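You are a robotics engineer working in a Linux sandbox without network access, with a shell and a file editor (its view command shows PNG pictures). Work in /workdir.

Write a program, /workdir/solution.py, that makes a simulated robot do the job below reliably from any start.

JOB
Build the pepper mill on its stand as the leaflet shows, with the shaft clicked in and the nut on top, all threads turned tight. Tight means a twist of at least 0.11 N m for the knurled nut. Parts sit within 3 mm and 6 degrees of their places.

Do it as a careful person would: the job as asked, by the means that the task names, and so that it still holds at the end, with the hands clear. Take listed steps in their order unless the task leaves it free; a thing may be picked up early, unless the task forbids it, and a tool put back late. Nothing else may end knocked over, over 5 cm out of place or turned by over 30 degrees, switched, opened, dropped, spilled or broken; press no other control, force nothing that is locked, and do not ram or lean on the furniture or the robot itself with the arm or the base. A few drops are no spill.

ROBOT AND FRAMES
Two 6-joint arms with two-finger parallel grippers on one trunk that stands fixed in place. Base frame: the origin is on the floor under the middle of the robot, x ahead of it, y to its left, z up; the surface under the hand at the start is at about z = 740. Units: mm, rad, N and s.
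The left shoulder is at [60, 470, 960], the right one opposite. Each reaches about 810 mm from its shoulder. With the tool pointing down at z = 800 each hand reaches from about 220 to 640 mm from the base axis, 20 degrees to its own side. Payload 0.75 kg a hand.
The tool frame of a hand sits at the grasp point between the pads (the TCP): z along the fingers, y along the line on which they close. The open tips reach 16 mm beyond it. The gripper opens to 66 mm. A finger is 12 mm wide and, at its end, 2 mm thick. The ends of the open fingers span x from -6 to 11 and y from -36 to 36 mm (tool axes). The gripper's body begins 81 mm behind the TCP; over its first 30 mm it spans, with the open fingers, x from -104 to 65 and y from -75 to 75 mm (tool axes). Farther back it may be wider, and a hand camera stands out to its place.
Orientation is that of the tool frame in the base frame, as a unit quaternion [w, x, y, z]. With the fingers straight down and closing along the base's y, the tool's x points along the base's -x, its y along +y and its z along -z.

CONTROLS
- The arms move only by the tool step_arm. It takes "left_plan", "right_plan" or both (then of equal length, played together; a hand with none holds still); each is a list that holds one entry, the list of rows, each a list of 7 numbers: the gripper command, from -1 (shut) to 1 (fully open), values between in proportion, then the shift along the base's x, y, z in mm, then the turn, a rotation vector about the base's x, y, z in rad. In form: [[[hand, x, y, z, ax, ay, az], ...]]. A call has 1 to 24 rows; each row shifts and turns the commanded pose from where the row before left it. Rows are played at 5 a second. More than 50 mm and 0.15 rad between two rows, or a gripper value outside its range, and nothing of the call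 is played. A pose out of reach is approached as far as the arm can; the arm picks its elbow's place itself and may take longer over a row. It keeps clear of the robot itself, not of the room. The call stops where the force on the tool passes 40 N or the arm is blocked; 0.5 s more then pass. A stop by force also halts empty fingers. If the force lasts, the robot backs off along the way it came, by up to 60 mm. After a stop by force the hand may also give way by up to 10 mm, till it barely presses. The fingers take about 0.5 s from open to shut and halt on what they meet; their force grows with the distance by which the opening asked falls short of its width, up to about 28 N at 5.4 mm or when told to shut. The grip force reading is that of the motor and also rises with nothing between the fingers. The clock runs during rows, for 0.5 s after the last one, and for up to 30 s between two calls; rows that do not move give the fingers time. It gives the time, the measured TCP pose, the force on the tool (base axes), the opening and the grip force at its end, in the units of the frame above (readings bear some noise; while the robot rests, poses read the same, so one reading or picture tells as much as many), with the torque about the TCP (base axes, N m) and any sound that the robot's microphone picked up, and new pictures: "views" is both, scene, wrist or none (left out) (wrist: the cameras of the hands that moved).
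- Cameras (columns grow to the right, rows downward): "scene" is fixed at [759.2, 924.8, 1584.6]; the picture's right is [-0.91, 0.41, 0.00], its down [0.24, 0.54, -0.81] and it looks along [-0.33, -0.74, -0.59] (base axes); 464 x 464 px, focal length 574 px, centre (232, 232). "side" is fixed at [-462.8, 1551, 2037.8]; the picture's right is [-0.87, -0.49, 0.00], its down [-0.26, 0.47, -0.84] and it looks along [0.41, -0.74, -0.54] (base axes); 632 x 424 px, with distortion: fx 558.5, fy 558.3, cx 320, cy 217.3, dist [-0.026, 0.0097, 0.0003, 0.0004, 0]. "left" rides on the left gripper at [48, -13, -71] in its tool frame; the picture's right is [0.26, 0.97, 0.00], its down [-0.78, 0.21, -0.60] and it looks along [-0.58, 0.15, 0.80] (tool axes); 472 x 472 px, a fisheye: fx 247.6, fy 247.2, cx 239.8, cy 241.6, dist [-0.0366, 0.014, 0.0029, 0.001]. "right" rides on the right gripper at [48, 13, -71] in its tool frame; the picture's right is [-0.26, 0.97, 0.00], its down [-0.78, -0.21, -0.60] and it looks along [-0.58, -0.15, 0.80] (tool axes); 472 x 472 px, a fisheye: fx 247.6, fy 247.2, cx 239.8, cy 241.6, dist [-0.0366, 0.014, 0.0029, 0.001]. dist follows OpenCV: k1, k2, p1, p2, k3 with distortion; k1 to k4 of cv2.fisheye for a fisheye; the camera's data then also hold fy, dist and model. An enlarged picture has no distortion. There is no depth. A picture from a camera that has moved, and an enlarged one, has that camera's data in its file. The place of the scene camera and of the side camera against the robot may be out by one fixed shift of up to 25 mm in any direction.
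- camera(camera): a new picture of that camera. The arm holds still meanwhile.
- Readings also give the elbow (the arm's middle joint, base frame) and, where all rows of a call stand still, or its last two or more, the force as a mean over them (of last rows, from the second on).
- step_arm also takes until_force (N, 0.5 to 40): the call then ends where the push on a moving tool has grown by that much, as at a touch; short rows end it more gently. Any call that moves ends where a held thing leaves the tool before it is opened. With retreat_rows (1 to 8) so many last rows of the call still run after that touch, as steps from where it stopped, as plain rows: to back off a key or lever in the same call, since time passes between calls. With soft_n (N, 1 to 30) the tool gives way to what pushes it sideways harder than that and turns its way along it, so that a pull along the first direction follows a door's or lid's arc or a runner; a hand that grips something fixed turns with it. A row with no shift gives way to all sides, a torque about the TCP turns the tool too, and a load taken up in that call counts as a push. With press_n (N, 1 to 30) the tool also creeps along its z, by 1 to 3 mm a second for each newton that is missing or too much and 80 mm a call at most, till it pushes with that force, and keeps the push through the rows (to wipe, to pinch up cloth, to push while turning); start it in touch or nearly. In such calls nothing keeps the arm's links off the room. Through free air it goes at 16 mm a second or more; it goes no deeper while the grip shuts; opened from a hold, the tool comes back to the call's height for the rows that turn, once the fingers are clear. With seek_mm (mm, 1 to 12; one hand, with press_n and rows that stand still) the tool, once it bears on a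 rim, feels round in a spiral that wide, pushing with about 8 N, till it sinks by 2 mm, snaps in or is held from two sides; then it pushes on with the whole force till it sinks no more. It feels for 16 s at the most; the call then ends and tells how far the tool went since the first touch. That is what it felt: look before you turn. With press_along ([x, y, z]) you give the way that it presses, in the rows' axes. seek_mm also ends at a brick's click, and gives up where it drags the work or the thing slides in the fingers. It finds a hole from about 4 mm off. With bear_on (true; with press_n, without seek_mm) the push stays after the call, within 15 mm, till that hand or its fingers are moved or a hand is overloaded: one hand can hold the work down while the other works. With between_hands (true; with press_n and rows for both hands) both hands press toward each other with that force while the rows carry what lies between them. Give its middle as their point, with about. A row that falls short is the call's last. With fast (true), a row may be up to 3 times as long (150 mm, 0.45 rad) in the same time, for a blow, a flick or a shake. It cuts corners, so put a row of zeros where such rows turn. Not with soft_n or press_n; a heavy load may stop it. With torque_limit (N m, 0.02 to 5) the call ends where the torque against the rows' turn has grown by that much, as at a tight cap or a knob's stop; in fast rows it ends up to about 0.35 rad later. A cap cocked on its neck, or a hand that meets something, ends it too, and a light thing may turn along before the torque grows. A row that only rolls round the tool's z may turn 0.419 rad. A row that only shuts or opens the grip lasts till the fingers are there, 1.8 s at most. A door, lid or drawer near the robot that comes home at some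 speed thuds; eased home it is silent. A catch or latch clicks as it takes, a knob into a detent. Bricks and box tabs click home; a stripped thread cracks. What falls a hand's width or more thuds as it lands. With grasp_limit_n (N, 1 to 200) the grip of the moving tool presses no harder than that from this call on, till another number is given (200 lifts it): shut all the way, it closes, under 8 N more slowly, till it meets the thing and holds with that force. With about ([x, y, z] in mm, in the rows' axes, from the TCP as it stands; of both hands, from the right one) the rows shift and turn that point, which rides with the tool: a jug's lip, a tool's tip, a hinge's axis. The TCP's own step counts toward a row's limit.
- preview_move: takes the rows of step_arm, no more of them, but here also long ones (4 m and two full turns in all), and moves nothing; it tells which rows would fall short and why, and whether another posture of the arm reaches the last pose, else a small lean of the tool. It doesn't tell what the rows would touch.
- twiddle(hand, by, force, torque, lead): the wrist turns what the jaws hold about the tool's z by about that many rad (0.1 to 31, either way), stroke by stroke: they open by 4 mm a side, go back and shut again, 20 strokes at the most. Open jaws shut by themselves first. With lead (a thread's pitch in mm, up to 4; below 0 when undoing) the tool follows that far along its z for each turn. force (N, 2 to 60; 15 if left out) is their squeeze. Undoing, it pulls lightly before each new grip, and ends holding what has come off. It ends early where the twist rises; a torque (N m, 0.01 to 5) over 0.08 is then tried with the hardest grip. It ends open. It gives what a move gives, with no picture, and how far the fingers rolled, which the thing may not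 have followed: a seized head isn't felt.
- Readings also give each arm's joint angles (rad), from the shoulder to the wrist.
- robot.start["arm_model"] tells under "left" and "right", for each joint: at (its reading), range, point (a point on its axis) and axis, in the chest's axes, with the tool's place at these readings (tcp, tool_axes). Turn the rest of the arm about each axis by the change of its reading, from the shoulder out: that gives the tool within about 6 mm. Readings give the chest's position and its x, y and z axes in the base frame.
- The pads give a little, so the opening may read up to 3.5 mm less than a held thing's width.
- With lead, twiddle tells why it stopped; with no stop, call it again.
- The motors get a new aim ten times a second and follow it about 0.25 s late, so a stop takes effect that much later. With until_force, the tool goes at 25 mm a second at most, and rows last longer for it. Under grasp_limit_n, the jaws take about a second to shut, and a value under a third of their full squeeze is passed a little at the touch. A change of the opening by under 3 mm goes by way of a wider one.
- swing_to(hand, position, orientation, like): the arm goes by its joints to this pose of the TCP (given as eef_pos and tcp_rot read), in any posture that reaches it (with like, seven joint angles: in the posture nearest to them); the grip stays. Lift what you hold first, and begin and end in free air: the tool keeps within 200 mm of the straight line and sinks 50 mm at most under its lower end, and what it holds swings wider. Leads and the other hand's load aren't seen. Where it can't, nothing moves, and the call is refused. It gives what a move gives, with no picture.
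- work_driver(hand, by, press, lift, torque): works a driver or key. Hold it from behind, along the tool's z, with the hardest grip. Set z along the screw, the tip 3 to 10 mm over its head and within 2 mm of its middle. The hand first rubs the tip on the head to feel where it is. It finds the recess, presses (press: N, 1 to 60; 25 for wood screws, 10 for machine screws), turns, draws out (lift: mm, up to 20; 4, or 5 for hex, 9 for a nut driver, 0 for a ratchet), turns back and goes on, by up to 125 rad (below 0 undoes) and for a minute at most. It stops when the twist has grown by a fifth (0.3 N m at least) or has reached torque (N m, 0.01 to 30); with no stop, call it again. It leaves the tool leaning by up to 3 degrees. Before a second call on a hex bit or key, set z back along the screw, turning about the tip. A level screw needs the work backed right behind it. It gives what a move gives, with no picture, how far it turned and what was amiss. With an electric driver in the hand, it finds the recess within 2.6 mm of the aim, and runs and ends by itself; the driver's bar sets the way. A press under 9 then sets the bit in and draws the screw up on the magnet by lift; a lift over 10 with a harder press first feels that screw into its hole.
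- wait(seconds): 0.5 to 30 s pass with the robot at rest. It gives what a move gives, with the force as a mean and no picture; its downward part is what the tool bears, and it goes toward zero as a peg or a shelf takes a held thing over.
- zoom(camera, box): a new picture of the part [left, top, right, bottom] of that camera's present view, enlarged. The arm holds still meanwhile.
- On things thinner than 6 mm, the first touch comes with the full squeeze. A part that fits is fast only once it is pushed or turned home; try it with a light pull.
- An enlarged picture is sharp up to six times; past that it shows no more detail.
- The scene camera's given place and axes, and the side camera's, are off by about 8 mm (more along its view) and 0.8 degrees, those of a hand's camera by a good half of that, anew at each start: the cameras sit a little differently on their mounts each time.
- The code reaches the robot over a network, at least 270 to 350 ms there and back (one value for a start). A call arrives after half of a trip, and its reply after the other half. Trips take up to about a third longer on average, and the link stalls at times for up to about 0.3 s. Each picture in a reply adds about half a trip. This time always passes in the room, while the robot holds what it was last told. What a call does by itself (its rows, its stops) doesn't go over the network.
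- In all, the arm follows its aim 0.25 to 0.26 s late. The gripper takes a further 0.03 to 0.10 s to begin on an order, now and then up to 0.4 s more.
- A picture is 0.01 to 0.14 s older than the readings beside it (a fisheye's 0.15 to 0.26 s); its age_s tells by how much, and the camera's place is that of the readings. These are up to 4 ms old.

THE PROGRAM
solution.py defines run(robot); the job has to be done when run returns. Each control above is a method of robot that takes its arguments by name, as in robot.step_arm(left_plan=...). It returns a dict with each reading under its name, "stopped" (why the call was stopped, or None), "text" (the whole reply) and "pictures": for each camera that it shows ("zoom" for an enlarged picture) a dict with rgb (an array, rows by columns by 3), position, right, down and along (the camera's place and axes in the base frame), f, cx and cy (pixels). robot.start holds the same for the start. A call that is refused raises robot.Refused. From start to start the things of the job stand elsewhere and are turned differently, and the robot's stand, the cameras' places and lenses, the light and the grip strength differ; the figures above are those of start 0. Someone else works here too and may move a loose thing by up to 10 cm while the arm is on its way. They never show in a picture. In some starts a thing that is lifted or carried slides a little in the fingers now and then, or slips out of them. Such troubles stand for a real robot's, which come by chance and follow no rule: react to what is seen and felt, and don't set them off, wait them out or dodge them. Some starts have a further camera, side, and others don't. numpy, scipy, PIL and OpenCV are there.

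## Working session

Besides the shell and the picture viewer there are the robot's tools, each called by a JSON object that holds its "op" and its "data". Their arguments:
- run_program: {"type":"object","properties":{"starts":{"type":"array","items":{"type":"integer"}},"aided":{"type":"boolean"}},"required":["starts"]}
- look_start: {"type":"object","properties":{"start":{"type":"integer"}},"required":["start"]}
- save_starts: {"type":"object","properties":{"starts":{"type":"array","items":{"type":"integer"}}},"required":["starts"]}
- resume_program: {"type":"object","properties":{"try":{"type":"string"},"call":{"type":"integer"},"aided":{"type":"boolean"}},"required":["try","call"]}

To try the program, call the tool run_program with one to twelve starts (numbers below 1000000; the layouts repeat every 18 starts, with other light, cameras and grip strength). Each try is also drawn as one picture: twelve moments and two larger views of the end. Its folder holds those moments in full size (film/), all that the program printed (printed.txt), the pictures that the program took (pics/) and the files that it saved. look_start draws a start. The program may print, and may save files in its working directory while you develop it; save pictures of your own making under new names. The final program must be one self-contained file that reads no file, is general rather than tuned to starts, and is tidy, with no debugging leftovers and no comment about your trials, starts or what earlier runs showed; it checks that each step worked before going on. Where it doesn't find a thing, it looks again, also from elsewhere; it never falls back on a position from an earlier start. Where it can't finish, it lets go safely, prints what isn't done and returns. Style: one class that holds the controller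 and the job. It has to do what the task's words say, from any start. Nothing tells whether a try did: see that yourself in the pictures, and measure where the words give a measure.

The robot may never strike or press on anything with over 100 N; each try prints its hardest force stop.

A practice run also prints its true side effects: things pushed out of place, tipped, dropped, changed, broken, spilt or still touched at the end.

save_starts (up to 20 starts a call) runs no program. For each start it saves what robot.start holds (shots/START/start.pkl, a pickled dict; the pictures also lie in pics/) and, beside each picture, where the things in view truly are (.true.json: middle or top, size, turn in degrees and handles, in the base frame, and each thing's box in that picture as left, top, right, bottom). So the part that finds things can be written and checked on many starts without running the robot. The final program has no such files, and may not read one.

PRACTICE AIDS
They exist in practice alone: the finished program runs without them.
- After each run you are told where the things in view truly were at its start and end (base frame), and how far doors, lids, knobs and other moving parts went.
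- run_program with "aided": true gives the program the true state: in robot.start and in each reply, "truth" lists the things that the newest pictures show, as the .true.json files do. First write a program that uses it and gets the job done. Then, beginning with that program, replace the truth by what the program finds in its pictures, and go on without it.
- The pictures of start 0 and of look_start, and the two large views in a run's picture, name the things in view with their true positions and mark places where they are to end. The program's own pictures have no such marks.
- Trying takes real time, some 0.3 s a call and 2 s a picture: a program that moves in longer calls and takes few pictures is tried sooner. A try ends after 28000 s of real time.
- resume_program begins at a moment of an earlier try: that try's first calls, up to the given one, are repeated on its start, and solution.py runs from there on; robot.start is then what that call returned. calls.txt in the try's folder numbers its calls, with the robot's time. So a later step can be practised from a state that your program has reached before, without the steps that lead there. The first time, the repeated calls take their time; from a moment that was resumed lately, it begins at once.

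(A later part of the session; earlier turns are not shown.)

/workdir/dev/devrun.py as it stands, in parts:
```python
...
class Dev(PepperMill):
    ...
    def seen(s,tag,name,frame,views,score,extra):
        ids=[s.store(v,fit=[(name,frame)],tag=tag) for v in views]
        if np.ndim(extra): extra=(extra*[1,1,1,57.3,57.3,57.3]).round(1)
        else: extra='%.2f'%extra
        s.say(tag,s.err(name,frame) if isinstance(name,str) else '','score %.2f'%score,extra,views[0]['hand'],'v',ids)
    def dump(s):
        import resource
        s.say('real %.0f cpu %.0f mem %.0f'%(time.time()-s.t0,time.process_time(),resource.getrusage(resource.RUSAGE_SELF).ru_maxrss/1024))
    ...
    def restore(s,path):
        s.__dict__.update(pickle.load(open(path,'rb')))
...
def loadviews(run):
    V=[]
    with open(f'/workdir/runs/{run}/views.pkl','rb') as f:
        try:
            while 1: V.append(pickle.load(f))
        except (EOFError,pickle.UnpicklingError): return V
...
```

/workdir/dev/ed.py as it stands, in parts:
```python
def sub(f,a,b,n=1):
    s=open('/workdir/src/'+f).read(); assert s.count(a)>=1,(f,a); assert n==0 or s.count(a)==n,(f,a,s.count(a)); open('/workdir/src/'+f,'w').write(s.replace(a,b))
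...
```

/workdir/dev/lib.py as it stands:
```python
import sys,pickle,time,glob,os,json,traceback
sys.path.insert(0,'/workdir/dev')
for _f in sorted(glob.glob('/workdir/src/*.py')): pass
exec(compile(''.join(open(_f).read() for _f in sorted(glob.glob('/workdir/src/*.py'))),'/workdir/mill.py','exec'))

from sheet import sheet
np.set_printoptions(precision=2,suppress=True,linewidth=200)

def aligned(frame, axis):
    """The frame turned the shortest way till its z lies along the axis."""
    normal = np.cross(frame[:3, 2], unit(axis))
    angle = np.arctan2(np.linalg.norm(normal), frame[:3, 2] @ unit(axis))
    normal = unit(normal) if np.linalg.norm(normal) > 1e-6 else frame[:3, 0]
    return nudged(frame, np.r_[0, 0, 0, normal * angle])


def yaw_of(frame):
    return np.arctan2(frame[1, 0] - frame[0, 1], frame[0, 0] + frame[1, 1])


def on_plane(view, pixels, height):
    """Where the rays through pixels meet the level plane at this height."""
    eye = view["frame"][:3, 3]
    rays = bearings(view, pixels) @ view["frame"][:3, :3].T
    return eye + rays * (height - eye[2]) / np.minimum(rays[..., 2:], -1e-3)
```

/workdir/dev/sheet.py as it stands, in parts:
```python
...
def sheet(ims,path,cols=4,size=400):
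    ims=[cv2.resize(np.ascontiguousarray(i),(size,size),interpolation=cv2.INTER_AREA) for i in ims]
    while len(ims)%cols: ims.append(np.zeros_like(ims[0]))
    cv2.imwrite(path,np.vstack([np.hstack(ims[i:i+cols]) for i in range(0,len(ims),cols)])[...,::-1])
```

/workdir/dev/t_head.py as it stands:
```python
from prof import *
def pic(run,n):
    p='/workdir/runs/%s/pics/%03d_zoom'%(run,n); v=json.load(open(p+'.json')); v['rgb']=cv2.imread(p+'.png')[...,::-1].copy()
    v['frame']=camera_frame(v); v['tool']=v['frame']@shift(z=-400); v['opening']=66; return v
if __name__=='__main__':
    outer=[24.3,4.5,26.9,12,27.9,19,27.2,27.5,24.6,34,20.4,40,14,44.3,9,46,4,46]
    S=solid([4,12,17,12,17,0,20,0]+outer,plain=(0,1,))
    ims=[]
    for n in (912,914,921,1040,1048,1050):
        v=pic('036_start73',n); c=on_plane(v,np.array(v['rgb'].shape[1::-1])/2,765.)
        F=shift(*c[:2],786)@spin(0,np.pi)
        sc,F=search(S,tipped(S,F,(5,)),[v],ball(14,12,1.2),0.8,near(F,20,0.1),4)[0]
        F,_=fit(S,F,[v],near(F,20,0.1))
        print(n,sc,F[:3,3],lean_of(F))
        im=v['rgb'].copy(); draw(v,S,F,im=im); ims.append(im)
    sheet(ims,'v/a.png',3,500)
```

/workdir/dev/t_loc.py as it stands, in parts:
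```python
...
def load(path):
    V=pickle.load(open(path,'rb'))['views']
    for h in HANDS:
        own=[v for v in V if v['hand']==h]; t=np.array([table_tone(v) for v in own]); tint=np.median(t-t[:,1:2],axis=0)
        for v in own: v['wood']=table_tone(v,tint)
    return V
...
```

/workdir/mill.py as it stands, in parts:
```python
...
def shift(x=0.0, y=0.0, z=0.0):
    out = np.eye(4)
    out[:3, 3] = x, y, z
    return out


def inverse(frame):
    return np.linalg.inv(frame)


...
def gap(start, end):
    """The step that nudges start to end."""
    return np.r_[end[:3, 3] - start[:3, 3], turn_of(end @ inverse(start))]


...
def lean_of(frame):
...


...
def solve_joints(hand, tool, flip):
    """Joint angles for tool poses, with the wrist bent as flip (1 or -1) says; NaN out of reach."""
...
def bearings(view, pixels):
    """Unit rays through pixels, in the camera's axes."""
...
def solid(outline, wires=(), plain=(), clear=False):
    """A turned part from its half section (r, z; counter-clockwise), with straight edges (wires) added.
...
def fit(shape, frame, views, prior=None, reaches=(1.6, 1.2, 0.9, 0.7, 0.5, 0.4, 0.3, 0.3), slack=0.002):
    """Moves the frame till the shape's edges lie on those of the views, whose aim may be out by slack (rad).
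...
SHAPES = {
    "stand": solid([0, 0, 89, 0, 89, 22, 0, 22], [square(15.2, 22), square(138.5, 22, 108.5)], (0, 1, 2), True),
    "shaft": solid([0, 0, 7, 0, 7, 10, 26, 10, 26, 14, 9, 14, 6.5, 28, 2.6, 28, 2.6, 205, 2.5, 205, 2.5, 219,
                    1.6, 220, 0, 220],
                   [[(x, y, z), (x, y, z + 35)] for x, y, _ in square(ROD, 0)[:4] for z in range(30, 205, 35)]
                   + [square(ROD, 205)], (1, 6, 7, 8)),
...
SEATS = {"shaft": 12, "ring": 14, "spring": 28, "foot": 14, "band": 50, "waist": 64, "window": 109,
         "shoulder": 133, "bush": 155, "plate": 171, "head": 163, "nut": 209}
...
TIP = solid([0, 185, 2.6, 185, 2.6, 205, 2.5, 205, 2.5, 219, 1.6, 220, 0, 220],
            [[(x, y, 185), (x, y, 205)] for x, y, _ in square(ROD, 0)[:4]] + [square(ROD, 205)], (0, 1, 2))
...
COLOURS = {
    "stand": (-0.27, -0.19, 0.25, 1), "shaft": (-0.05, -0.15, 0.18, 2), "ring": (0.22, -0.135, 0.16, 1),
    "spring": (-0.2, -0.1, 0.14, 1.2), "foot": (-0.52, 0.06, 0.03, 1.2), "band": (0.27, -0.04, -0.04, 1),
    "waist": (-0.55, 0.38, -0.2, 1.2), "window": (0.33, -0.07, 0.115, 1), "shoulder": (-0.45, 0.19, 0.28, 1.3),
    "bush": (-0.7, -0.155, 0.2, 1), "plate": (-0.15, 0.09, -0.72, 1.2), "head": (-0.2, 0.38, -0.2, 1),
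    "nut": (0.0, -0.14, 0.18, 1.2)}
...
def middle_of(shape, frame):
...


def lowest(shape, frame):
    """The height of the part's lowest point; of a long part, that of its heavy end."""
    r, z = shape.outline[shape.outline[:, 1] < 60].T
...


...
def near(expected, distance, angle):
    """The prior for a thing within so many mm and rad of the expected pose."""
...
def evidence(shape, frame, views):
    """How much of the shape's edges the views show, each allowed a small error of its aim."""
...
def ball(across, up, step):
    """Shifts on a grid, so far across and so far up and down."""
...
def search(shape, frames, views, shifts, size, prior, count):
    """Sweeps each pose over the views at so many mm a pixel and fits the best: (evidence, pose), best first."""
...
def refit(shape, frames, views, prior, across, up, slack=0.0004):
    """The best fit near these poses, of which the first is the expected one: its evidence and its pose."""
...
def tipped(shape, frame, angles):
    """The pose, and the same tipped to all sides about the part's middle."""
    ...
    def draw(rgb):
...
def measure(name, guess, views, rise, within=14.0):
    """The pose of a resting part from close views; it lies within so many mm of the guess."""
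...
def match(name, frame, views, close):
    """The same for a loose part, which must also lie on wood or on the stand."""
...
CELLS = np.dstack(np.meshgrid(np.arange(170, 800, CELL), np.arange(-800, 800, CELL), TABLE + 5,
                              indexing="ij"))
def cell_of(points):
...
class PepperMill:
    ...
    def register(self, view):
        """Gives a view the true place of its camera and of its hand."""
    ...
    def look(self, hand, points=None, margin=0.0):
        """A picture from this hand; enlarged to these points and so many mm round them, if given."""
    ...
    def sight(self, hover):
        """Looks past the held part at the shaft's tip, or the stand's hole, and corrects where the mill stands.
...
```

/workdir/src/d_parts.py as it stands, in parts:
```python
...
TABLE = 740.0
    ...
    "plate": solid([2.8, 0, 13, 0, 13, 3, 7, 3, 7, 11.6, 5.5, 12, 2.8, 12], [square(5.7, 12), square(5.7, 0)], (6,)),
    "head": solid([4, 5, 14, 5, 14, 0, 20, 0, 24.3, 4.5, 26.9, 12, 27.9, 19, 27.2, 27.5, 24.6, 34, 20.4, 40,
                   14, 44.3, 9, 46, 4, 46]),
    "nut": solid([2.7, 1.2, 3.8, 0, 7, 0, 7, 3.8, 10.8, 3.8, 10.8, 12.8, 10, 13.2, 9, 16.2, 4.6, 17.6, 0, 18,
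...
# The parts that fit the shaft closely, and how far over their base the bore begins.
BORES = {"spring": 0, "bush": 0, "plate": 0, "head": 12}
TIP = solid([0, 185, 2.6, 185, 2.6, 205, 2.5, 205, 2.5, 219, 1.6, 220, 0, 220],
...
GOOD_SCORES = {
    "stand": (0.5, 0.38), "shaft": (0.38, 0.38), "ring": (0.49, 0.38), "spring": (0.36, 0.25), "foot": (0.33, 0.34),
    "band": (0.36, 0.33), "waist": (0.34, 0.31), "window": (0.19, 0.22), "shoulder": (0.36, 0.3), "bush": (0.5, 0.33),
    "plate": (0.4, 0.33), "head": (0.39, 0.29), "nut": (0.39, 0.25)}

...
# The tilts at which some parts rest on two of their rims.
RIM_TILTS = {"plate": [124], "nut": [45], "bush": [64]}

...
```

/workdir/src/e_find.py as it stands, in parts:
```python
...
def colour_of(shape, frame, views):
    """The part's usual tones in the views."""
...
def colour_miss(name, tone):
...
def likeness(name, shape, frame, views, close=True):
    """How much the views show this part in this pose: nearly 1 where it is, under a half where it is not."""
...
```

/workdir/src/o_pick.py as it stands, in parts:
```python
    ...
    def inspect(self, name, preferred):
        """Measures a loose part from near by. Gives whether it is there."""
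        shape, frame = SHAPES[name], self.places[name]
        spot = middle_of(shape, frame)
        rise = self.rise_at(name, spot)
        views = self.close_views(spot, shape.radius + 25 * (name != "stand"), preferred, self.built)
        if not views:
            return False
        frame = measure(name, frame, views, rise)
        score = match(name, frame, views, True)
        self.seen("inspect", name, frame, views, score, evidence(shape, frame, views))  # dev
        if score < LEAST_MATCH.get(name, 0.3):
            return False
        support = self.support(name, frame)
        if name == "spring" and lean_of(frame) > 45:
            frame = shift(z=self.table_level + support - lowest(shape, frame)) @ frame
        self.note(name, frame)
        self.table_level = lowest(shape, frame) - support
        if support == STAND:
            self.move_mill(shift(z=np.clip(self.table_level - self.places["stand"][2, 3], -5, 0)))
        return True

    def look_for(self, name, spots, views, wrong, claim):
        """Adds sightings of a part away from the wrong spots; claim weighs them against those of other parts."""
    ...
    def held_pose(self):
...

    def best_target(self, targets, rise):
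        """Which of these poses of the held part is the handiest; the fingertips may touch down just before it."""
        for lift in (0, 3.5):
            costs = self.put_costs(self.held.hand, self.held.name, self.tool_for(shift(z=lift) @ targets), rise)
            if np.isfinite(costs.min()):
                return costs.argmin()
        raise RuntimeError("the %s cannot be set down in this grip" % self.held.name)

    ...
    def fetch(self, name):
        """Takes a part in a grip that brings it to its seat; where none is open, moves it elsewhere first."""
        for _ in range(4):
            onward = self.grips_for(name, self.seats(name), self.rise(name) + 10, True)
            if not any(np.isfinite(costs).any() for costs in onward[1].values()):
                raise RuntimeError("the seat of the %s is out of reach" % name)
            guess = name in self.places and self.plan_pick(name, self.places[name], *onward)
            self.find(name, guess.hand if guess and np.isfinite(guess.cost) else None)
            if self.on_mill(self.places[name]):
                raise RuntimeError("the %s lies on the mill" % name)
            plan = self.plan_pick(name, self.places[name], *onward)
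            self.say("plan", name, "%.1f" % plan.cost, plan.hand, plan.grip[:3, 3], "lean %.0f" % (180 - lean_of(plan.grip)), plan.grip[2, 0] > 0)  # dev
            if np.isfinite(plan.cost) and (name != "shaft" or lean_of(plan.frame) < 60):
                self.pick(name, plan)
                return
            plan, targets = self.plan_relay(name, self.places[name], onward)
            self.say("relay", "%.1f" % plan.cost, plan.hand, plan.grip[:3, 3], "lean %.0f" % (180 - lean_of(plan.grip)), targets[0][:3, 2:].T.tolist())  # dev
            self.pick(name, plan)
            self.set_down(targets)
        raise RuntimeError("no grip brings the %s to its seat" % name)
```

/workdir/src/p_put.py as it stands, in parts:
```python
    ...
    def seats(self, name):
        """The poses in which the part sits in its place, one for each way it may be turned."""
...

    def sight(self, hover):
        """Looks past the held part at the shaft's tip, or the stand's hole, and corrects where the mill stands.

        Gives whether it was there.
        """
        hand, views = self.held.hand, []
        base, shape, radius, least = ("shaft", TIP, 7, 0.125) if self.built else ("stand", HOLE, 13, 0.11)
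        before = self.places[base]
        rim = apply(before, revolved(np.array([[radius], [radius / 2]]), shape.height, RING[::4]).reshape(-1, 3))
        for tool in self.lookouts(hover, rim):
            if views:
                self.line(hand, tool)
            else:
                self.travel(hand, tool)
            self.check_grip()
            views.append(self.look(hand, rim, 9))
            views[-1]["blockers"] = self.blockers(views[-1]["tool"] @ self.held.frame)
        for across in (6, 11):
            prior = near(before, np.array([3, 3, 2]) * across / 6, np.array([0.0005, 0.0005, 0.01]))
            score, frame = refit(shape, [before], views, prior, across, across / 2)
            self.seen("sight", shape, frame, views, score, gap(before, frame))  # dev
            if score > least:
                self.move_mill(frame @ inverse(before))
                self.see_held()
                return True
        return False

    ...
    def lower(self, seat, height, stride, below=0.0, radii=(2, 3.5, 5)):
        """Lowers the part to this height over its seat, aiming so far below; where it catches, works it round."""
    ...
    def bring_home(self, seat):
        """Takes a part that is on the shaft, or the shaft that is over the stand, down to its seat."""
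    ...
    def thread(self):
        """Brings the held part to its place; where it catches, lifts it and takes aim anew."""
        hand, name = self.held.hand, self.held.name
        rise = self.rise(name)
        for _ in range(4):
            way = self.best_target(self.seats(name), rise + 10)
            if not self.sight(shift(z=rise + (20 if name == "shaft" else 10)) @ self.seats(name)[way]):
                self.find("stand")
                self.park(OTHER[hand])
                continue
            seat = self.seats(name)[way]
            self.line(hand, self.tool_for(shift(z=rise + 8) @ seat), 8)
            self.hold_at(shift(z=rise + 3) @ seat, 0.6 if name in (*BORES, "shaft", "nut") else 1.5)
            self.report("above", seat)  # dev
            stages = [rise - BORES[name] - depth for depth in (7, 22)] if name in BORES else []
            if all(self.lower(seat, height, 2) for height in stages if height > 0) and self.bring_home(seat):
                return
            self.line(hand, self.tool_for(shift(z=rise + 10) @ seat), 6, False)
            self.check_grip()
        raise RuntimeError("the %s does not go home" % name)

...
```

View /workdir/v/a.png

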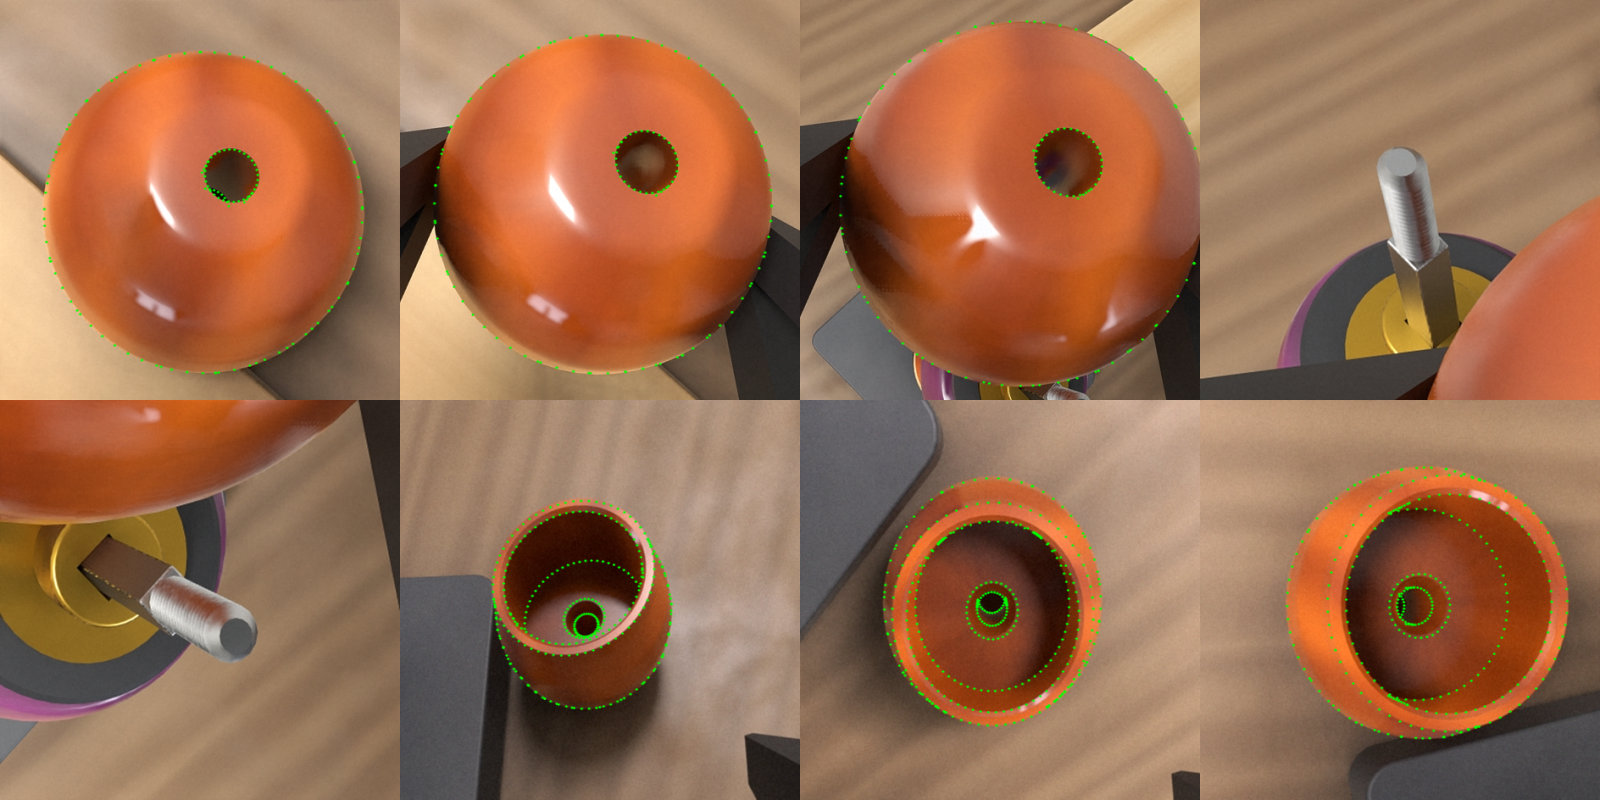

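```bash
cd /workdir && cat > dev/t_head4.py <<'EOF'
from t_head import *
from devrun import *
class O(Dev):
    def __init__(s,ck): s.restore(ck); s.reading={}
d=O('/workdir/runs/037_start73/held_head.ck'); h='left'
def view(n):
    v=pic('036_start73',n); rd=v['frame']; q=solve_joints(h,rd@inverse(d.mount[h]),1)
    v.update(hand=h,q=q,read=rd,opening=53.2); return d.register(v)
H=view(643); sh=SHAPES['head']; F=shift(416.9,-149.5,979.8)
sc,F=search(sh,tipped(sh,F,(4,)),[H],ball(14,12,1.2),0.8,near(F,30,0.5),6)[0]; F,_=fit(sh,F,[H],near(F,20,0.3)); held=inverse(H['tool'])@F
print('head',F[:3,3],lean_of(F),'grip',inverse(held)[:3,3],180-lean_of(inverse(held)),H['q'])
V=[view(n) for n in (640,642)]
for v in V: v['blockers']=[(sh,v['tool']@held)]
B=d.places['shaft']; print(B[:3,3]); ims=[]
for dx,dy,dz in ((0,0,0),(3,0,0),(-3,0,0),(0,3,0),(0,-3,0),(0,0,3),(0,0,-3)):
  b=shift(dx,dy,dz)@B
  for across in (6,):
    prior = near(b, np.array([3, 3, 2]) * across / 6, np.array([0.0005, 0.0005, 0.01]))
    sc,G=refit(TIP,[b],V,prior,across,across/2); print((dx,dy,dz),'%.2f'%sc,G[:3,3])
  if not ims: ims=[draw(v,TIP,G,im=v['rgb'].copy()) for v in V]
sheet(ims+[pic('036_start73',n)['rgb'] for n in (617,660)],'v/a.png',4,400)
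EOF
python3 dev/t_head4.py; for r in runs/035_* runs/034_*; do echo $r; W=110 dev/lg $(basename $r) '(above|lower ..|stirred|lower 0) head' | cut -d']' -f2- | cut -c1-70; done 2>&1 | head -120
```

```text
head [ 416.54 -148.04  974.06] 0.6653732911222665 grip [-3.48  4.37 18.97] 44.73607063120221 [ 1.09  0.89  0.56 -0.2   0.92 -2.78]
[ 376.26 -144.29  750.46]
(0, 0, 0) 0.17 [ 381.88 -143.11  748.02]
(3, 0, 0) 0.20 [ 381.06 -142.62  749.43]
(-3, 0, 0) 0.16 [ 369.57 -143.34  747.39]
(0, 3, 0) 0.17 [ 381.88 -143.11  748.02]
(0, -3, 0) 0.13 [ 378.11 -145.7   748.32]
(0, 0, 3) 0.17 [ 376.3  -140.3   757.56]
(0, 0, -3) 0.18 [ 381.89 -143.12  748.01]
runs/035_start39
 above head [0.1 -0.2 61.2 0.1 -0.1 -0.2] F [-0.7, -0.1, -6.5] o 53.5 
 lower 38 head [-0.3 -0.3 36.8 0.1 0.3 -0.] F [-0.2, -0.5, 2.9] o 53.5
 lower 23 head [-0.6 -0.8 22.3 -0.1 0.2 -0.2] F [1.0, -1.7, 4.4] o 53.
 lower 10 head [-1. -0.5 8.3 -0.1 0.2 -0.2] F [2.2, -2.0, 3.7] o 53.5 
 lower 0 head [0.8 -1.1 0.1 -0.4 -0.3 0.] F [0.0, 0.9, 8.0] o 53.5 tru
runs/035_start40
 above head [-0.4 -0.7 59.8 -0.3 0.2 -0.] F [9.7, -14.5, 1.1] o 53.4 t
 lower 38 head [0.8 0.2 40. -0.1 -0.1 0.2] F [2.4, -3.1, 3.8] o 53.4 t
 lower 23 head [0.7 0.5 23.6 -0. -0.1 0.4] F [1.3, -1.8, 4.5] o 53.4 t
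 lower 10 head [-0. 0.9 10.9 -0.1 -0.2 0.4] F [1.9, -2.3, 3.8] o 53.4 
 lower 0 head [1.4 -0. -0.2 -0.2 -0.7 0.] F [3.7, -5.2, 7.8] o 53.4 tr
runs/035_start41
 above head [0.5 0.3 59.4 -0. 0.1 0.] F [16.9, -18.6, 3.6] o 54.5 true
 lower 38 head [-0.2 0.7 37.9 0.3 -0.2 -0.] F [-2.4, 3.6, 0.6] o 54.5 
 lower 23 head [0.2 1.1 16.7 0.7 0.1 0.2] F [3.5, -3.5, 5.0] o 54.5 tr
 lower 10 head [-0.2 0.8 9.7 0.4 -0.3 0.2] F [6.9, -9.8, 2.4] o 54.5 t
 lower 0 head [1.5 -0.2 -0.9 -0. -0.6 -0.] F [1.8, -2.5, 8.0] o 54.0 t
runs/035_start43
runs/035_start47
 above head [0.8 0.3 59.6 -0.3 -0.1 0.2] F [14.9, -12.3, 2.0] o 53.8 t
 lower 38 head [-0.5 -0.9 39.3 -0.3 0.2 0.3] F [3.1, -1.7, 3.8] o 53.8
 lower 23 head [-0.2 -0.7 23.9 -0.1 0.3 0.4] F [3.1, -2.7, 3.8] o 53.8
 lower 10 head [0.4 -0.3 12.1 -0. 0. -0.] F [2.5, -2.9, 5.1] o 53.8 tr
 lower 0 head [-0.1 -2. 0.9 -0.6 0.1 0.6] F [5.5, -4.4, 8.5] o 53.8 tr
runs/035_start52
 above head [-0.4 0.1 60.9 0.1 0.1 0.] F [-2.3, 4.1, -6.7] o 53.8 true
 lower 38 head [0.2 0.6 36.3 0.2 -0.2 -0.] F [1.7, -2.7, 5.3] o 53.8 t
 lower 23 head [0.4 0.3 21.5 0.2 -0.1 -0.] F [2.1, -3.3, 4.6] o 53.8 t
 lower 10 head [0.3 -0.8 9.8 0.3 0.2 0.] F [1.1, -2.4, 4.9] o 53.8 tru
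 lower 0 head [1.4 -1.6 -1.6 -0.1 -0.3 0.1] F [2.8, -5.6, 10.4] o 53.3
runs/035_start54
 above head [-0.3 0.2 59.2 -0.3 -0. 0.1] F [-13.3, -6.5, -5.3] o 53.6 
 lower 38 head [-0.8 0.6 37.4 -0.1 0.2 0.2] F [2.6, 1.3, 4.5] o 53.6 t
 lower 23 head [-0.8 0.1 22.2 -0.2 0.4 0.3] F [2.3, 2.3, 3.8] o 53.6 t
 lower 10 head [-0. 0.1 9.9 -0.2 0. 0.2] F [2.7, 2.0, 3.0] o 53.6 true
 lower 0 head [1.4 1.4 0.4 0.3 -0.4 0.1] F [3.8, 1.3, 8.4] o 53.4 true
runs/035_start62
 above head [-0.5 0.2 59.1 0.1 0.1 0.1] F [-5.9, 7.7, -3.6] o 53.3 tru
 lower 38 head [-1.6 0.2 36.3 0.3 0.3 -0.5] F [2.1, -2.3, 4.0] o 53.3 
 lower 23 head [-0.4 0.3 20.1 0.4 0.3 -0.2] F [2.0, -2.3, 4.0] o 53.3 
 lower 10 head [0.1 0.3 8.4 0.1 0.4 0.] F [3.0, -3.3, 4.5] o 53.3 true
 lower 0 head [0.4 -0.5 1.5 -0.5 0. -0.] F [3.5, -2.4, 6.9] o 53.3 tru
runs/035_start67
runs/035_start74
 above head [0.8 -0.6 59.1 -0.1 -0.2 -0.2] F [-11.2, 16.2, -2.3] o 53.
 lower 38 head [0.2 0.1 35.3 0. 0.2 0.3] F [5.8, -6.9, 1.8] o 53.6 tru
 lower 23 head [0.2 1. 22.3 -0.1 -0. 0.4] F [5.2, -6.2, 3.0] o 53.6 tr
 lower 10 head [0.3 0.4 8.1 0.2 0.1 0.2] F [1.6, -1.5, 3.6] o 53.6 tru
 lower 0 head [1.3 -1.2 -0.1 -0.6 -0.3 0.3] F [4.0, -6.9, 8.6] o 53.6 
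runs/034_start42
runs/034_start48
```

View /workdir/v/a.png

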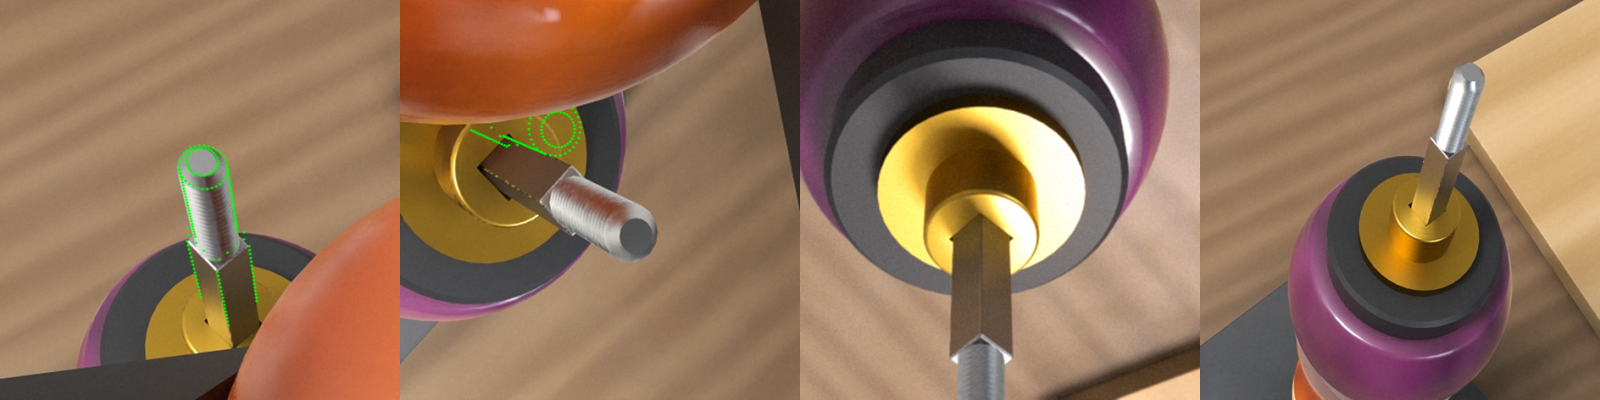

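```bash
cd /workdir && cat >> dev/t_head4.py <<'EOF'
print('----')
for v in V: print(v['q'],v['frame'][:3,3],v['read'][:3,3])
px=[np.array([202,163])*v['rgb'].shape[0]/400 for v in V[:1]]+[np.array([237,239])*V[1]['rgb'].shape[0]/400]
rays=[v['frame'][:3,:3]@bearings(v,p) for v,p in zip(V,px)]; o=[v['frame'][:3,3] for v in V]
t=np.linalg.lstsq(np.c_[rays[0],-rays[1]],o[1]-o[0],rcond=None)[0]; print(o[0]+t[0]*rays[0]-[0,0,220],o[1]+t[1]*rays[1]-[0,0,220])
for across in (6,11):
    prior = near(B, np.array([3, 3, 2]) * across / 6, np.array([0.0005, 0.0005, 0.01]))
    sc,G=refit(TIP,[B],V,prior,across,across/2); print(across,'%.2f'%sc,G[:3,3],[evidence(TIP,G,[v]) for v in V])
EOF
python3 dev/t_head4.py | sed -n '/----/,$p'
cat > dev/t_sight.py <<'EOF'
from devrun import *
out=[]
for run in sys.argv[1:]:
    V=[v for v in loadviews(run) if v.get('tag')=='sight']
    for a,b in zip(V[::2],V[1::2]):
        sh,F=a['fit'][0]; e=[evidence(sh,F,[v]) for v in (a,b)]
        out.append((run,a['n'],sh.height,*e))
    pickle.dump(out,open('/tmp/sight.pkl','wb'))
for h in (220,22):
    E=np.array([o[3:] for o in out if o[2]==h]); print(h,len(E),'min view pct',np.percentile(E.min(1),[0,2,5,10,50]),'mean pct',np.percentile(E.mean(1),[0,2,5,10,50]))
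    for o in sorted([o for o in out if o[2]==h],key=lambda o:min(o[3:]))[:6]: print(o[0],o[1],np.round(o[3:],2))
EOF
python3 dev/t_sight.py $(cd runs; ls -d 035_* 037_*); for r in runs/035_* runs/037_*; do grep -h '\] sight  ' $r/log.txt | sed 's/.*score//' ; done | tr -d '[]' | awk '{d=sqrt($2*$2+$3*$3); if (d>4 || $4>3 || $4<-3) print}' | cut -c1-40
```

```text
----
[ 1.24  0.65  1.01 -0.4   0.78 -2.5 ] [ 321.49 -113.35 1074.43] [ 326.4 -111.5 1078.1]
[ 1.09  0.89  0.56 -0.2   0.92 -2.78] [ 412.39 -120.59 1074.51] [ 416.7 -118.5 1079.3]
[ 374.19 -138.28  760.58] [ 374.14 -139.02  760.75]
6 0.17 [ 381.88 -143.11  748.02] [np.float64(0.2511490042524525), np.float64(0.09150753768844222)]
11 0.15 [ 372.53 -141.78  754.67] [np.float64(0.09065040650406503), np.float64(0.1999270072992701)]
220 115 min view pct [0.02 0.03 0.04 0.14 0.22] mean pct [0.04 0.04 0.07 0.18 0.24]
035_start47 720 [0.02 0.06]
035_start47 700 [0.02 0.06]
035_start47 720 [0.03 0.06]
035_start47 700 [0.03 0.06]
035_start54 276 [0.03 0.28]
035_start47 661 [0.11 0.04]
22 16 min view pct [0.14 0.14 0.14 0.15 0.16] mean pct [0.15 0.15 0.15 0.15 0.16]
035_start41 151 [0.14 0.16]
035_start62 123 [0.14 0.16]
037_start61 199 [0.15 0.16]
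035_start47 159 [0.15 0.16]
037_start61 184 [0.15 0.16]
035_start47 178 [0.17 0.16]
 0.29 -2.3 -3.3  1.5 -0.  -0.   0.2 left
```

```bash
cd /workdir && cat > dev/t_head5.py <<'EOF'
from t_head import *
from devrun import *
class O(Dev):
    def __init__(s,ck): s.restore(ck); s.reading={}
d=O('/workdir/runs/037_start73/held_head.ck')
def view(n,h):
    v=pic('036_start73',n); rd=v['frame']; q=solve_joints(h,rd@inverse(d.mount[h]),1)
    v.update(hand=h,q=q,read=rd,opening=66); return d.register(v)
B=d.places['shaft']; ims=[]
for n,h,name in ((568,'right','bush'),(571,'right','bush'),(568,'left','bush'),(614,'right','plate'),(614,'left','plate'),(617,'left','plate'),(640,'left','bush'),(642,'left','plate'),(660,'left','bush'),(665,'left','bush'),(667,'left','bush'),(672,'left','bush')):
    v=view(n,h); sh=SHAPES[name]; F=B@shift(z=SEATS[name])
    if not np.isfinite(v['q']).all(): continue
    sc,G=search(sh,[F],[v],ball(14,14,1.),0.6,near(F,30,0.01),4)[0]; G,_=fit(sh,G,[v],near(G,20,0.01))
    print(n,h,name,'%.2f'%evidence(sh,G,[v]),G[:3,3]-[0,0,SEATS[name]],v['q'])
    if h=='left': ims.append(draw(v,sh,G,im=v['rgb'].copy()))
sheet(ims,'v/a.png',5,330)
EOF
python3 dev/t_head5.py; grep -E '\] (sight|seat) ' runs/037_start73/log.txt | cut -c1-130 | tail -9; grep -E '\] sight ' runs/035_start54/log.txt | cut -c1-130 | head -5
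```

```text
568 right bush 0.32 [ 377.01 -141.63  750.36] [ 0.91  0.33  1.38 -0.02  1.43  1.3 ]
571 right bush 0.31 [ 376.12 -141.89  750.92] [ 0.84  0.19  1.57 -0.02  1.36  0.04]
614 right plate 0.33 [ 375.86 -143.11  751.1 ] [ 0.71  0.31  1.36 -0.02  1.46 -1.66]
640 left bush 0.09 [ 381.06 -136.7   745.4 ] [ 1.24  0.65  1.01 -0.4   0.78 -2.5 ]
642 left plate 0.20 [ 371.94 -140.85  750.95] [ 1.09  0.89  0.56 -0.2   0.92 -2.78]
660 left bush 0.15 [ 376.19 -137.92  757.58] [ 1.21  0.52  1.2  -0.38  0.78 -2.47]
665 left bush 0.19 [ 377.63 -144.73  740.93] [0.9  0.57 1.11 0.59 0.92 2.29]
667 left bush 0.23 [ 378.09 -140.19  753.55] [0.89 0.57 1.11 0.59 0.92 2.28]
672 left bush 0.18 [ 375.3  -139.72  758.14] [ 1.33  0.78  0.74 -0.58  1.21 -2.07]
[434 672s] seat shoulder e[-1.2  2.4  0. ] lean 0.9/0 score 0.34 [-0.2 -0.2 -1.2  0.5  1.   0. ] left v [106, 107]
[456 707s] sight  score 0.25 [-2.6 -0.6 -2.6 -0.   0.   0.1] right v [112, 113]
[474 734s] seat bush e[-3.6  1.3 -1.3] lean 0.1/0 score 0.31 [ 0.4  0.1  0.   0.4  0.  -0. ] right v [115, 116]
[503 777s] sight  score 0.21 [-0.2 -1.5 -0.2  0.  -0.  -0.1] right v [122, 123]
[524 812s] seat plate e[-3.2 -0.1 -0.7] lean 0.2/0 yaw 0.2 score 0.34 [-0.1  0.2  0.9  0.4  0.3 -0.1] right v [126, 127]
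[547 848s] sight  score 0.28 [ 3.   2.2  2.8 -0.  -0.   0.1] left v [132, 133]
[570 886s] seat head e[-0.6  2.5  1.9] lean 1.4/0 score 0.28 [-0.5 -1.  -0.3 -1.   0.1  0. ] left v [135, 136]
[595 928s] sight  score 0.26 [-1.5 -1.6 -1.7  0.   0.  -0. ] right v [142, 143]
[607 946s] seat nut e[-1.5  1.9 -1.2] lean 1.4/0 score 0.24 [ 0.3  1.1 -1.2 -0.4 -1.  -0. ] right v [146, 147]
[120 188s] sight  score 0.17 [ 0.1  0.2 -2.1  0.   0.  -0.1] right v [41, 42]
[154 241s] sight  score 0.24 [ 0.2  0.4  0.2 -0.  -0.   0.2] right v [49, 50]
[195 301s] sight  score 0.26 [ 0.1  0.   1.  -0.  -0.   0.3] right v [58, 59]
[276 427s] sight  score 0.15 [ 0.3  0.1 -2.7  0.  -0.   0. ] right v [72, 73]
[323 502s] sight  score 0.29 [-0.1 -0.   2.3 -0.  -0.  -0.5] right v [81, 82]
```

View /workdir/v/a.png

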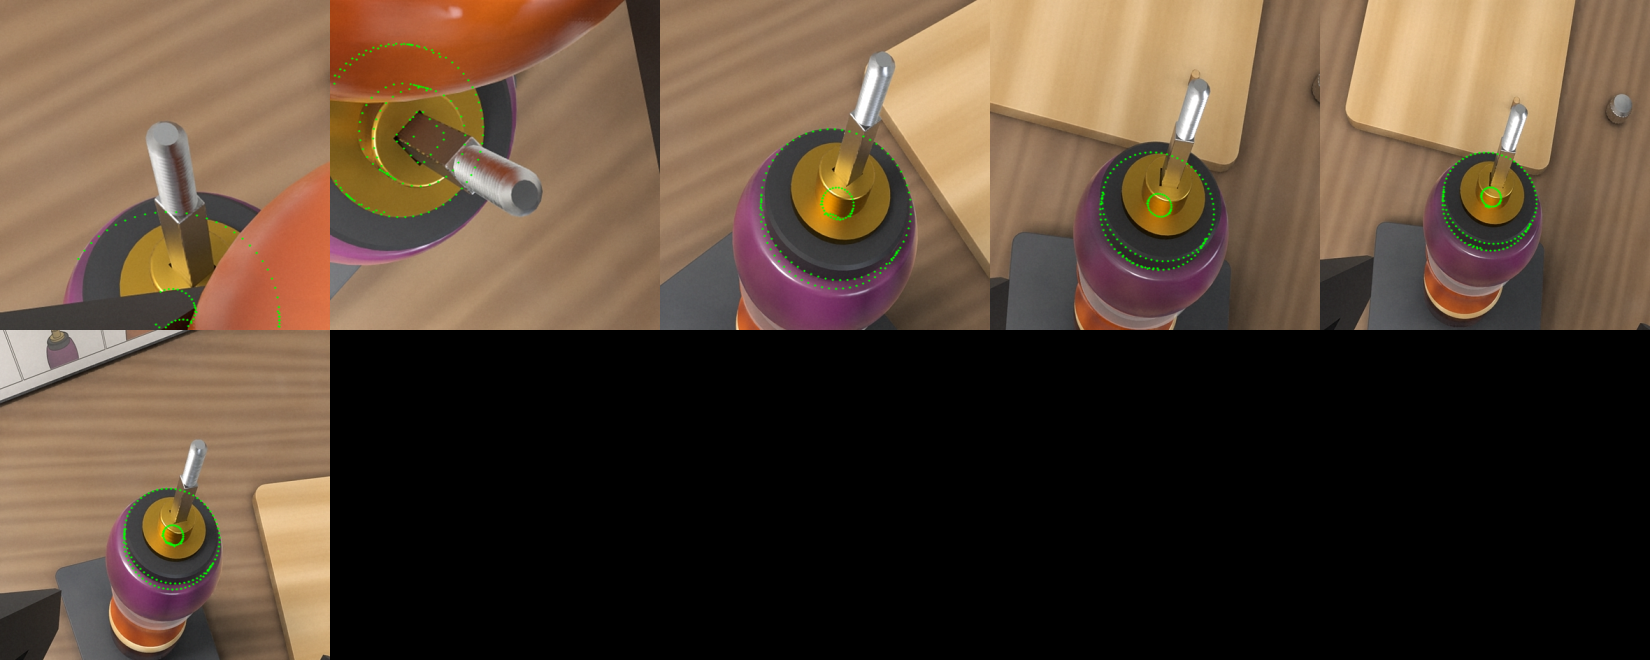

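```bash
cd /workdir && python3 - <<'EOF'
import pickle,numpy as np
o=pickle.load(open('/tmp/sight.pkl','rb'))
r=sorted((round(min(x[3:])/max(x[3:]),2),x[0],x[1],round(float(np.mean(x[3:])),2)) for x in o if np.mean(x[3:])>0.11); print([(float(a),b,c,d) for a,b,c,d in r[:10]])
EOF
cat > dev/e99.py <<'EOF'
from ed import *
sub('d_parts.py','''    "head": solid([4, 5, 14, 5, 14, 0, 20, 0, 24.3, 4.5, 26.9, 12, 27.9, 19, 27.2, 27.5, 24.6, 34, 20.4, 40,
                   14, 44.3, 9, 46, 4, 46]),''','''    "head": solid([4, 24, 6.7, 20.2, 20, 20.2, 20, 0, 23.2, 0, 24.5, 4.5, 26.9, 12, 27.9, 19, 27.2, 27.5, 24.6, 34,
                   20.6, 40, 12.8, 44.3, 9, 46, 4, 46]),''')
sub('d_parts.py','"head": 12}','"head": 20}')
sub('d_parts.py','"bush": [64]}','"bush": [64], "head": [115, 138]}')
sub('d_parts.py','"head": (0.39, 0.29)','"head": (0.39, 0.3)')
sub('o_pick.py','''        self.table_level = lowest(shape, frame) - support
''','''        self.table_level = lowest(shape, frame) - support
        if self.ground.levels[cell_of(spot)] > TABLE:
            # Where a part lies, what was mapped as a large thing is only glare on the table.
            away = np.linalg.norm((CELLS - middle_of(shape, frame))[..., :2], axis=-1) - shape.radius - 30
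            self.ground.levels = np.minimum(self.ground.levels, TABLE + 2.5 * np.maximum(away, 0))
''')
sub('o_pick.py','''    def best_target(self''','''    def unmoved(self):
        """Whether the part is still seen where it was in the fingers."""
        hand, name = self.held.hand, self.held.name
        view = self.look(hand, middle_of(SHAPES[name], self.held_pose()), SHAPES[name].radius + 10)
        before = view["tool"] @ self.held.frame
        score, frame = refit(SHAPES[name], [before], [view], near(before, 3, 0.06), 4, 4)
        self.seen("unmoved", name, frame, [view], score, gap(before, frame))  # dev
        return score > 0.45 * GOOD_SCORES[name][1]

    def best_target(self''')
sub('p_put.py','''    def sight(self, hover):
        """Looks past the held part at the shaft's tip, or the stand's hole, and corrects where the mill stands.

        Gives whether it was there.
        """''','''    def sight(self, hover, strict):
        """Looks past the held part at the shaft's tip, or the stand's hole, and corrects where the mill stands.

        Gives whether it was there; if strict, both views have to bear that out.
        """''')
sub('p_put.py','''            if score > least:
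''','''            worse, better = sorted(evidence(shape, frame, [view]) for view in views)
            if score > least and worse > 0.5 * better * strict:
''')
sub('p_put.py','''        for _ in range(4):
            way = self.best_target(self.seats(name), rise + 10)
            if not self.sight(shift(z=rise + (20 if name == "shaft" else 10)) @ self.seats(name)[way]):''','''        for strict in (True, True, False, False):
            way = self.best_target(self.seats(name), rise + 10)
            if not self.sight(shift(z=rise + 18) @ self.seats(name)[way], strict):''')
sub('p_put.py','''            if all(self.lower(seat, height, 2) for height in stages if height > 0) and self.bring_home(seat):
                return
''','''            threaded = all(self.lower(seat, height, 2) for height in stages if height > 0)
            if threaded and stages and strict and name != "spring":
                threaded = self.unmoved()
            if threaded and self.bring_home(seat):
                return
''')
EOF
python3 dev/e99.py && dev/mk && python3 dev/build.py && cat > dev/t_head6.py <<'EOF'
from t_head import *
from devrun import *
class O(Dev):
    def __init__(s,ck): s.restore(ck); s.reading={}
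d=O('/workdir/runs/037_start73/held_head.ck'); sh=SHAPES['head']
def view(n,h):
    v=pic('036_start73',n); rd=v['frame']; q=solve_joints(h,rd@inverse(d.mount[h]),1)
    v.update(hand=h,q=q,read=rd,opening=66); return d.register(v)
ims=[]
for ns,h in (((728,730),'right'),((851,853),'right'),((912,914),'right'),((1048,1050),'right'),((623,626),'left')):
    V=[view(n,h) for n in ns]; c=on_plane(V[1],np.array(V[1]['rgb'].shape[1::-1])/2,765.)
    t=time.time(); F=measure('head',shift(*c[:2],740),V,0); print(ns,F[:3,3],'%.0f %.2f %.2f'%(lean_of(F),evidence(sh,F,V),match('head',F,V,True)),time.time()-t)
    ims+=[draw(v,sh,F,im=v['rgb'].copy()) for v in V]
V=loadviews('035_start54'); ims+=[draw(v,TIP,v['fit'][0][1],im=v['rgb'].copy()) for v in V[72:74]]
sheet(ims,'v/a.png',6,270)
EOF
python3 dev/t_head6.py
```

```text
[(0.11, '035_start54', 276, 0.15), (0.28, '035_start39', 161, 0.18), (0.51, '035_start39', 343, 0.19), (0.53, '037_start73', 144, 0.18), (0.54, '035_start39', 204, 0.25), (0.55, '035_start40', 370, 0.21), (0.55, '035_start52', 519, 0.21), (0.55, '035_start74', 200, 0.2), (0.61, '035_start43', 218, 0.22), (0.62, '035_start47', 520, 0.24)]
2359 lines; long: []
unused globals []
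classes 1 unused methods []
unknown self attrs set() unread []
unmoved unused {'frame'} undefined set()
(728, 730) [ 534.92 -480.66  782.95] 146 0.26 0.25 1.501359224319458
(851, 853) [ 525.39 -481.89  746.28] 5 0.23 0.17 1.7413170337677002
(912, 914) [472.63 -92.83 782.98] 180 0.36 0.55 1.8492095470428467
(1048, 1050) [470.56 -96.08 782.87] 180 0.36 0.53 1.9159162044525146
(623, 626) [551.42 248.3  743.85] 16 0.33 1.05 1.842726707458496
```

View /workdir/v/a.png

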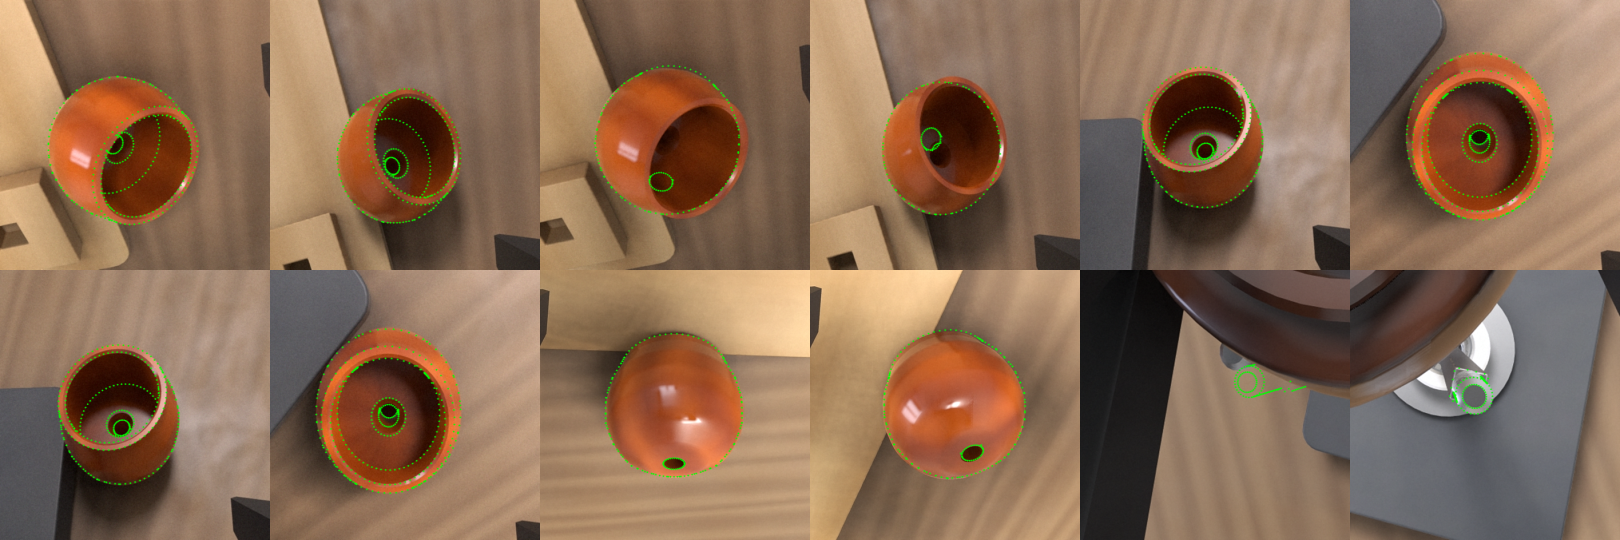

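```bash
cd /workdir && sed -n 260,292p src/e_find.py; cat >> dev/t_head6.py <<'EOF'
for ns,h in (((728,730),'right'),((912,914),'right'),((623,626),'left')):
    V=[view(n,h) for n in ns]; c=on_plane(V[1],np.array(V[1]['rgb'].shape[1::-1])/2,765.)
    F=measure('head',shift(*c[:2],740),V,0); print(colour_of(sh,F,V),COLOURS['head'],colour_miss('head',colour_of(sh,F,V)),likeness('head',sh,F,V))
EOF
python3 dev/t_head6.py | tail -3
```

```text
def wood_round(shape, frame, views):
    """The share of wood, or of the stand's top, round a part: a print or a cloth shows little of it."""
    circles = revolved(shape.radius + np.array([[5], [12]]), lowest(shape, frame), RING).reshape(-1, 3)
    circles[:, :2] += middle_of(shape, frame)[:2]
    shares = []
    for view in views:
        seen = in_sight(view, circles) & ~hidden_by(shape, frame, circles, view["frame"][:3, 3])
        if seen.sum() > 8:
            tone = tones(view, project(view, circles[seen])[None])[0]
            wood = (tone[:, 2] - tone[:, 1] < 0.14) & (np.abs(tone[:, 1:]).max(1) < 0.25)
            shares.append((wood | (colour_miss("stand", tone) < 4)).mean())
    return np.mean(shares) if shares else 1.0


def likeness(name, shape, frame, views, close=True):
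    """How much the views show this part in this pose: nearly 1 where it is, under a half where it is not."""
    if not close:
        edges = np.mean([sweep(shape, frame, [view], ball(1.2, 0, 0.8)).max() for view in views[:1] + views])
    elif name != "spring":
        edges = evidence(shape, frame, views)
    elif lean_of(frame) > 45:
        edges = 0.6 * lying_coil([frame], views, ball(1, 1, 0.5))[0]
    else:
        turns = max(coil_match(frame, view, ball(1, 1, 0.5)).max() for view in views)
        edges = min(evidence(shape, frame, views), 2 * turns - 0.12)
    miss = colour_miss(name, colour_of(shape, frame, views))
    return min(edges / GOOD_SCORES[name][close], 1.1) - 0.3 * np.log(1 + miss / 4)


def match(name, frame, views, close):
    """The same for a loose part, which must also lie on wood or on the stand."""
    lack = (0.65 if name in ("stand", "window") else 0.8) - wood_round(SHAPES[name], frame, views)
[-0.96  0.53 -0.42] (-0.2, 0.38, -0.2, 1) 28.424774892873916 0.25099882330677825
[-0.94  0.5  -0.32] (-0.2, 0.38, -0.2, 1) 19.080508091579887 0.5741917716067276
[-0.31  0.39 -0.16] (-0.2, 0.38, -0.2, 1) 0.6510236425761133 1.054762108267721
```

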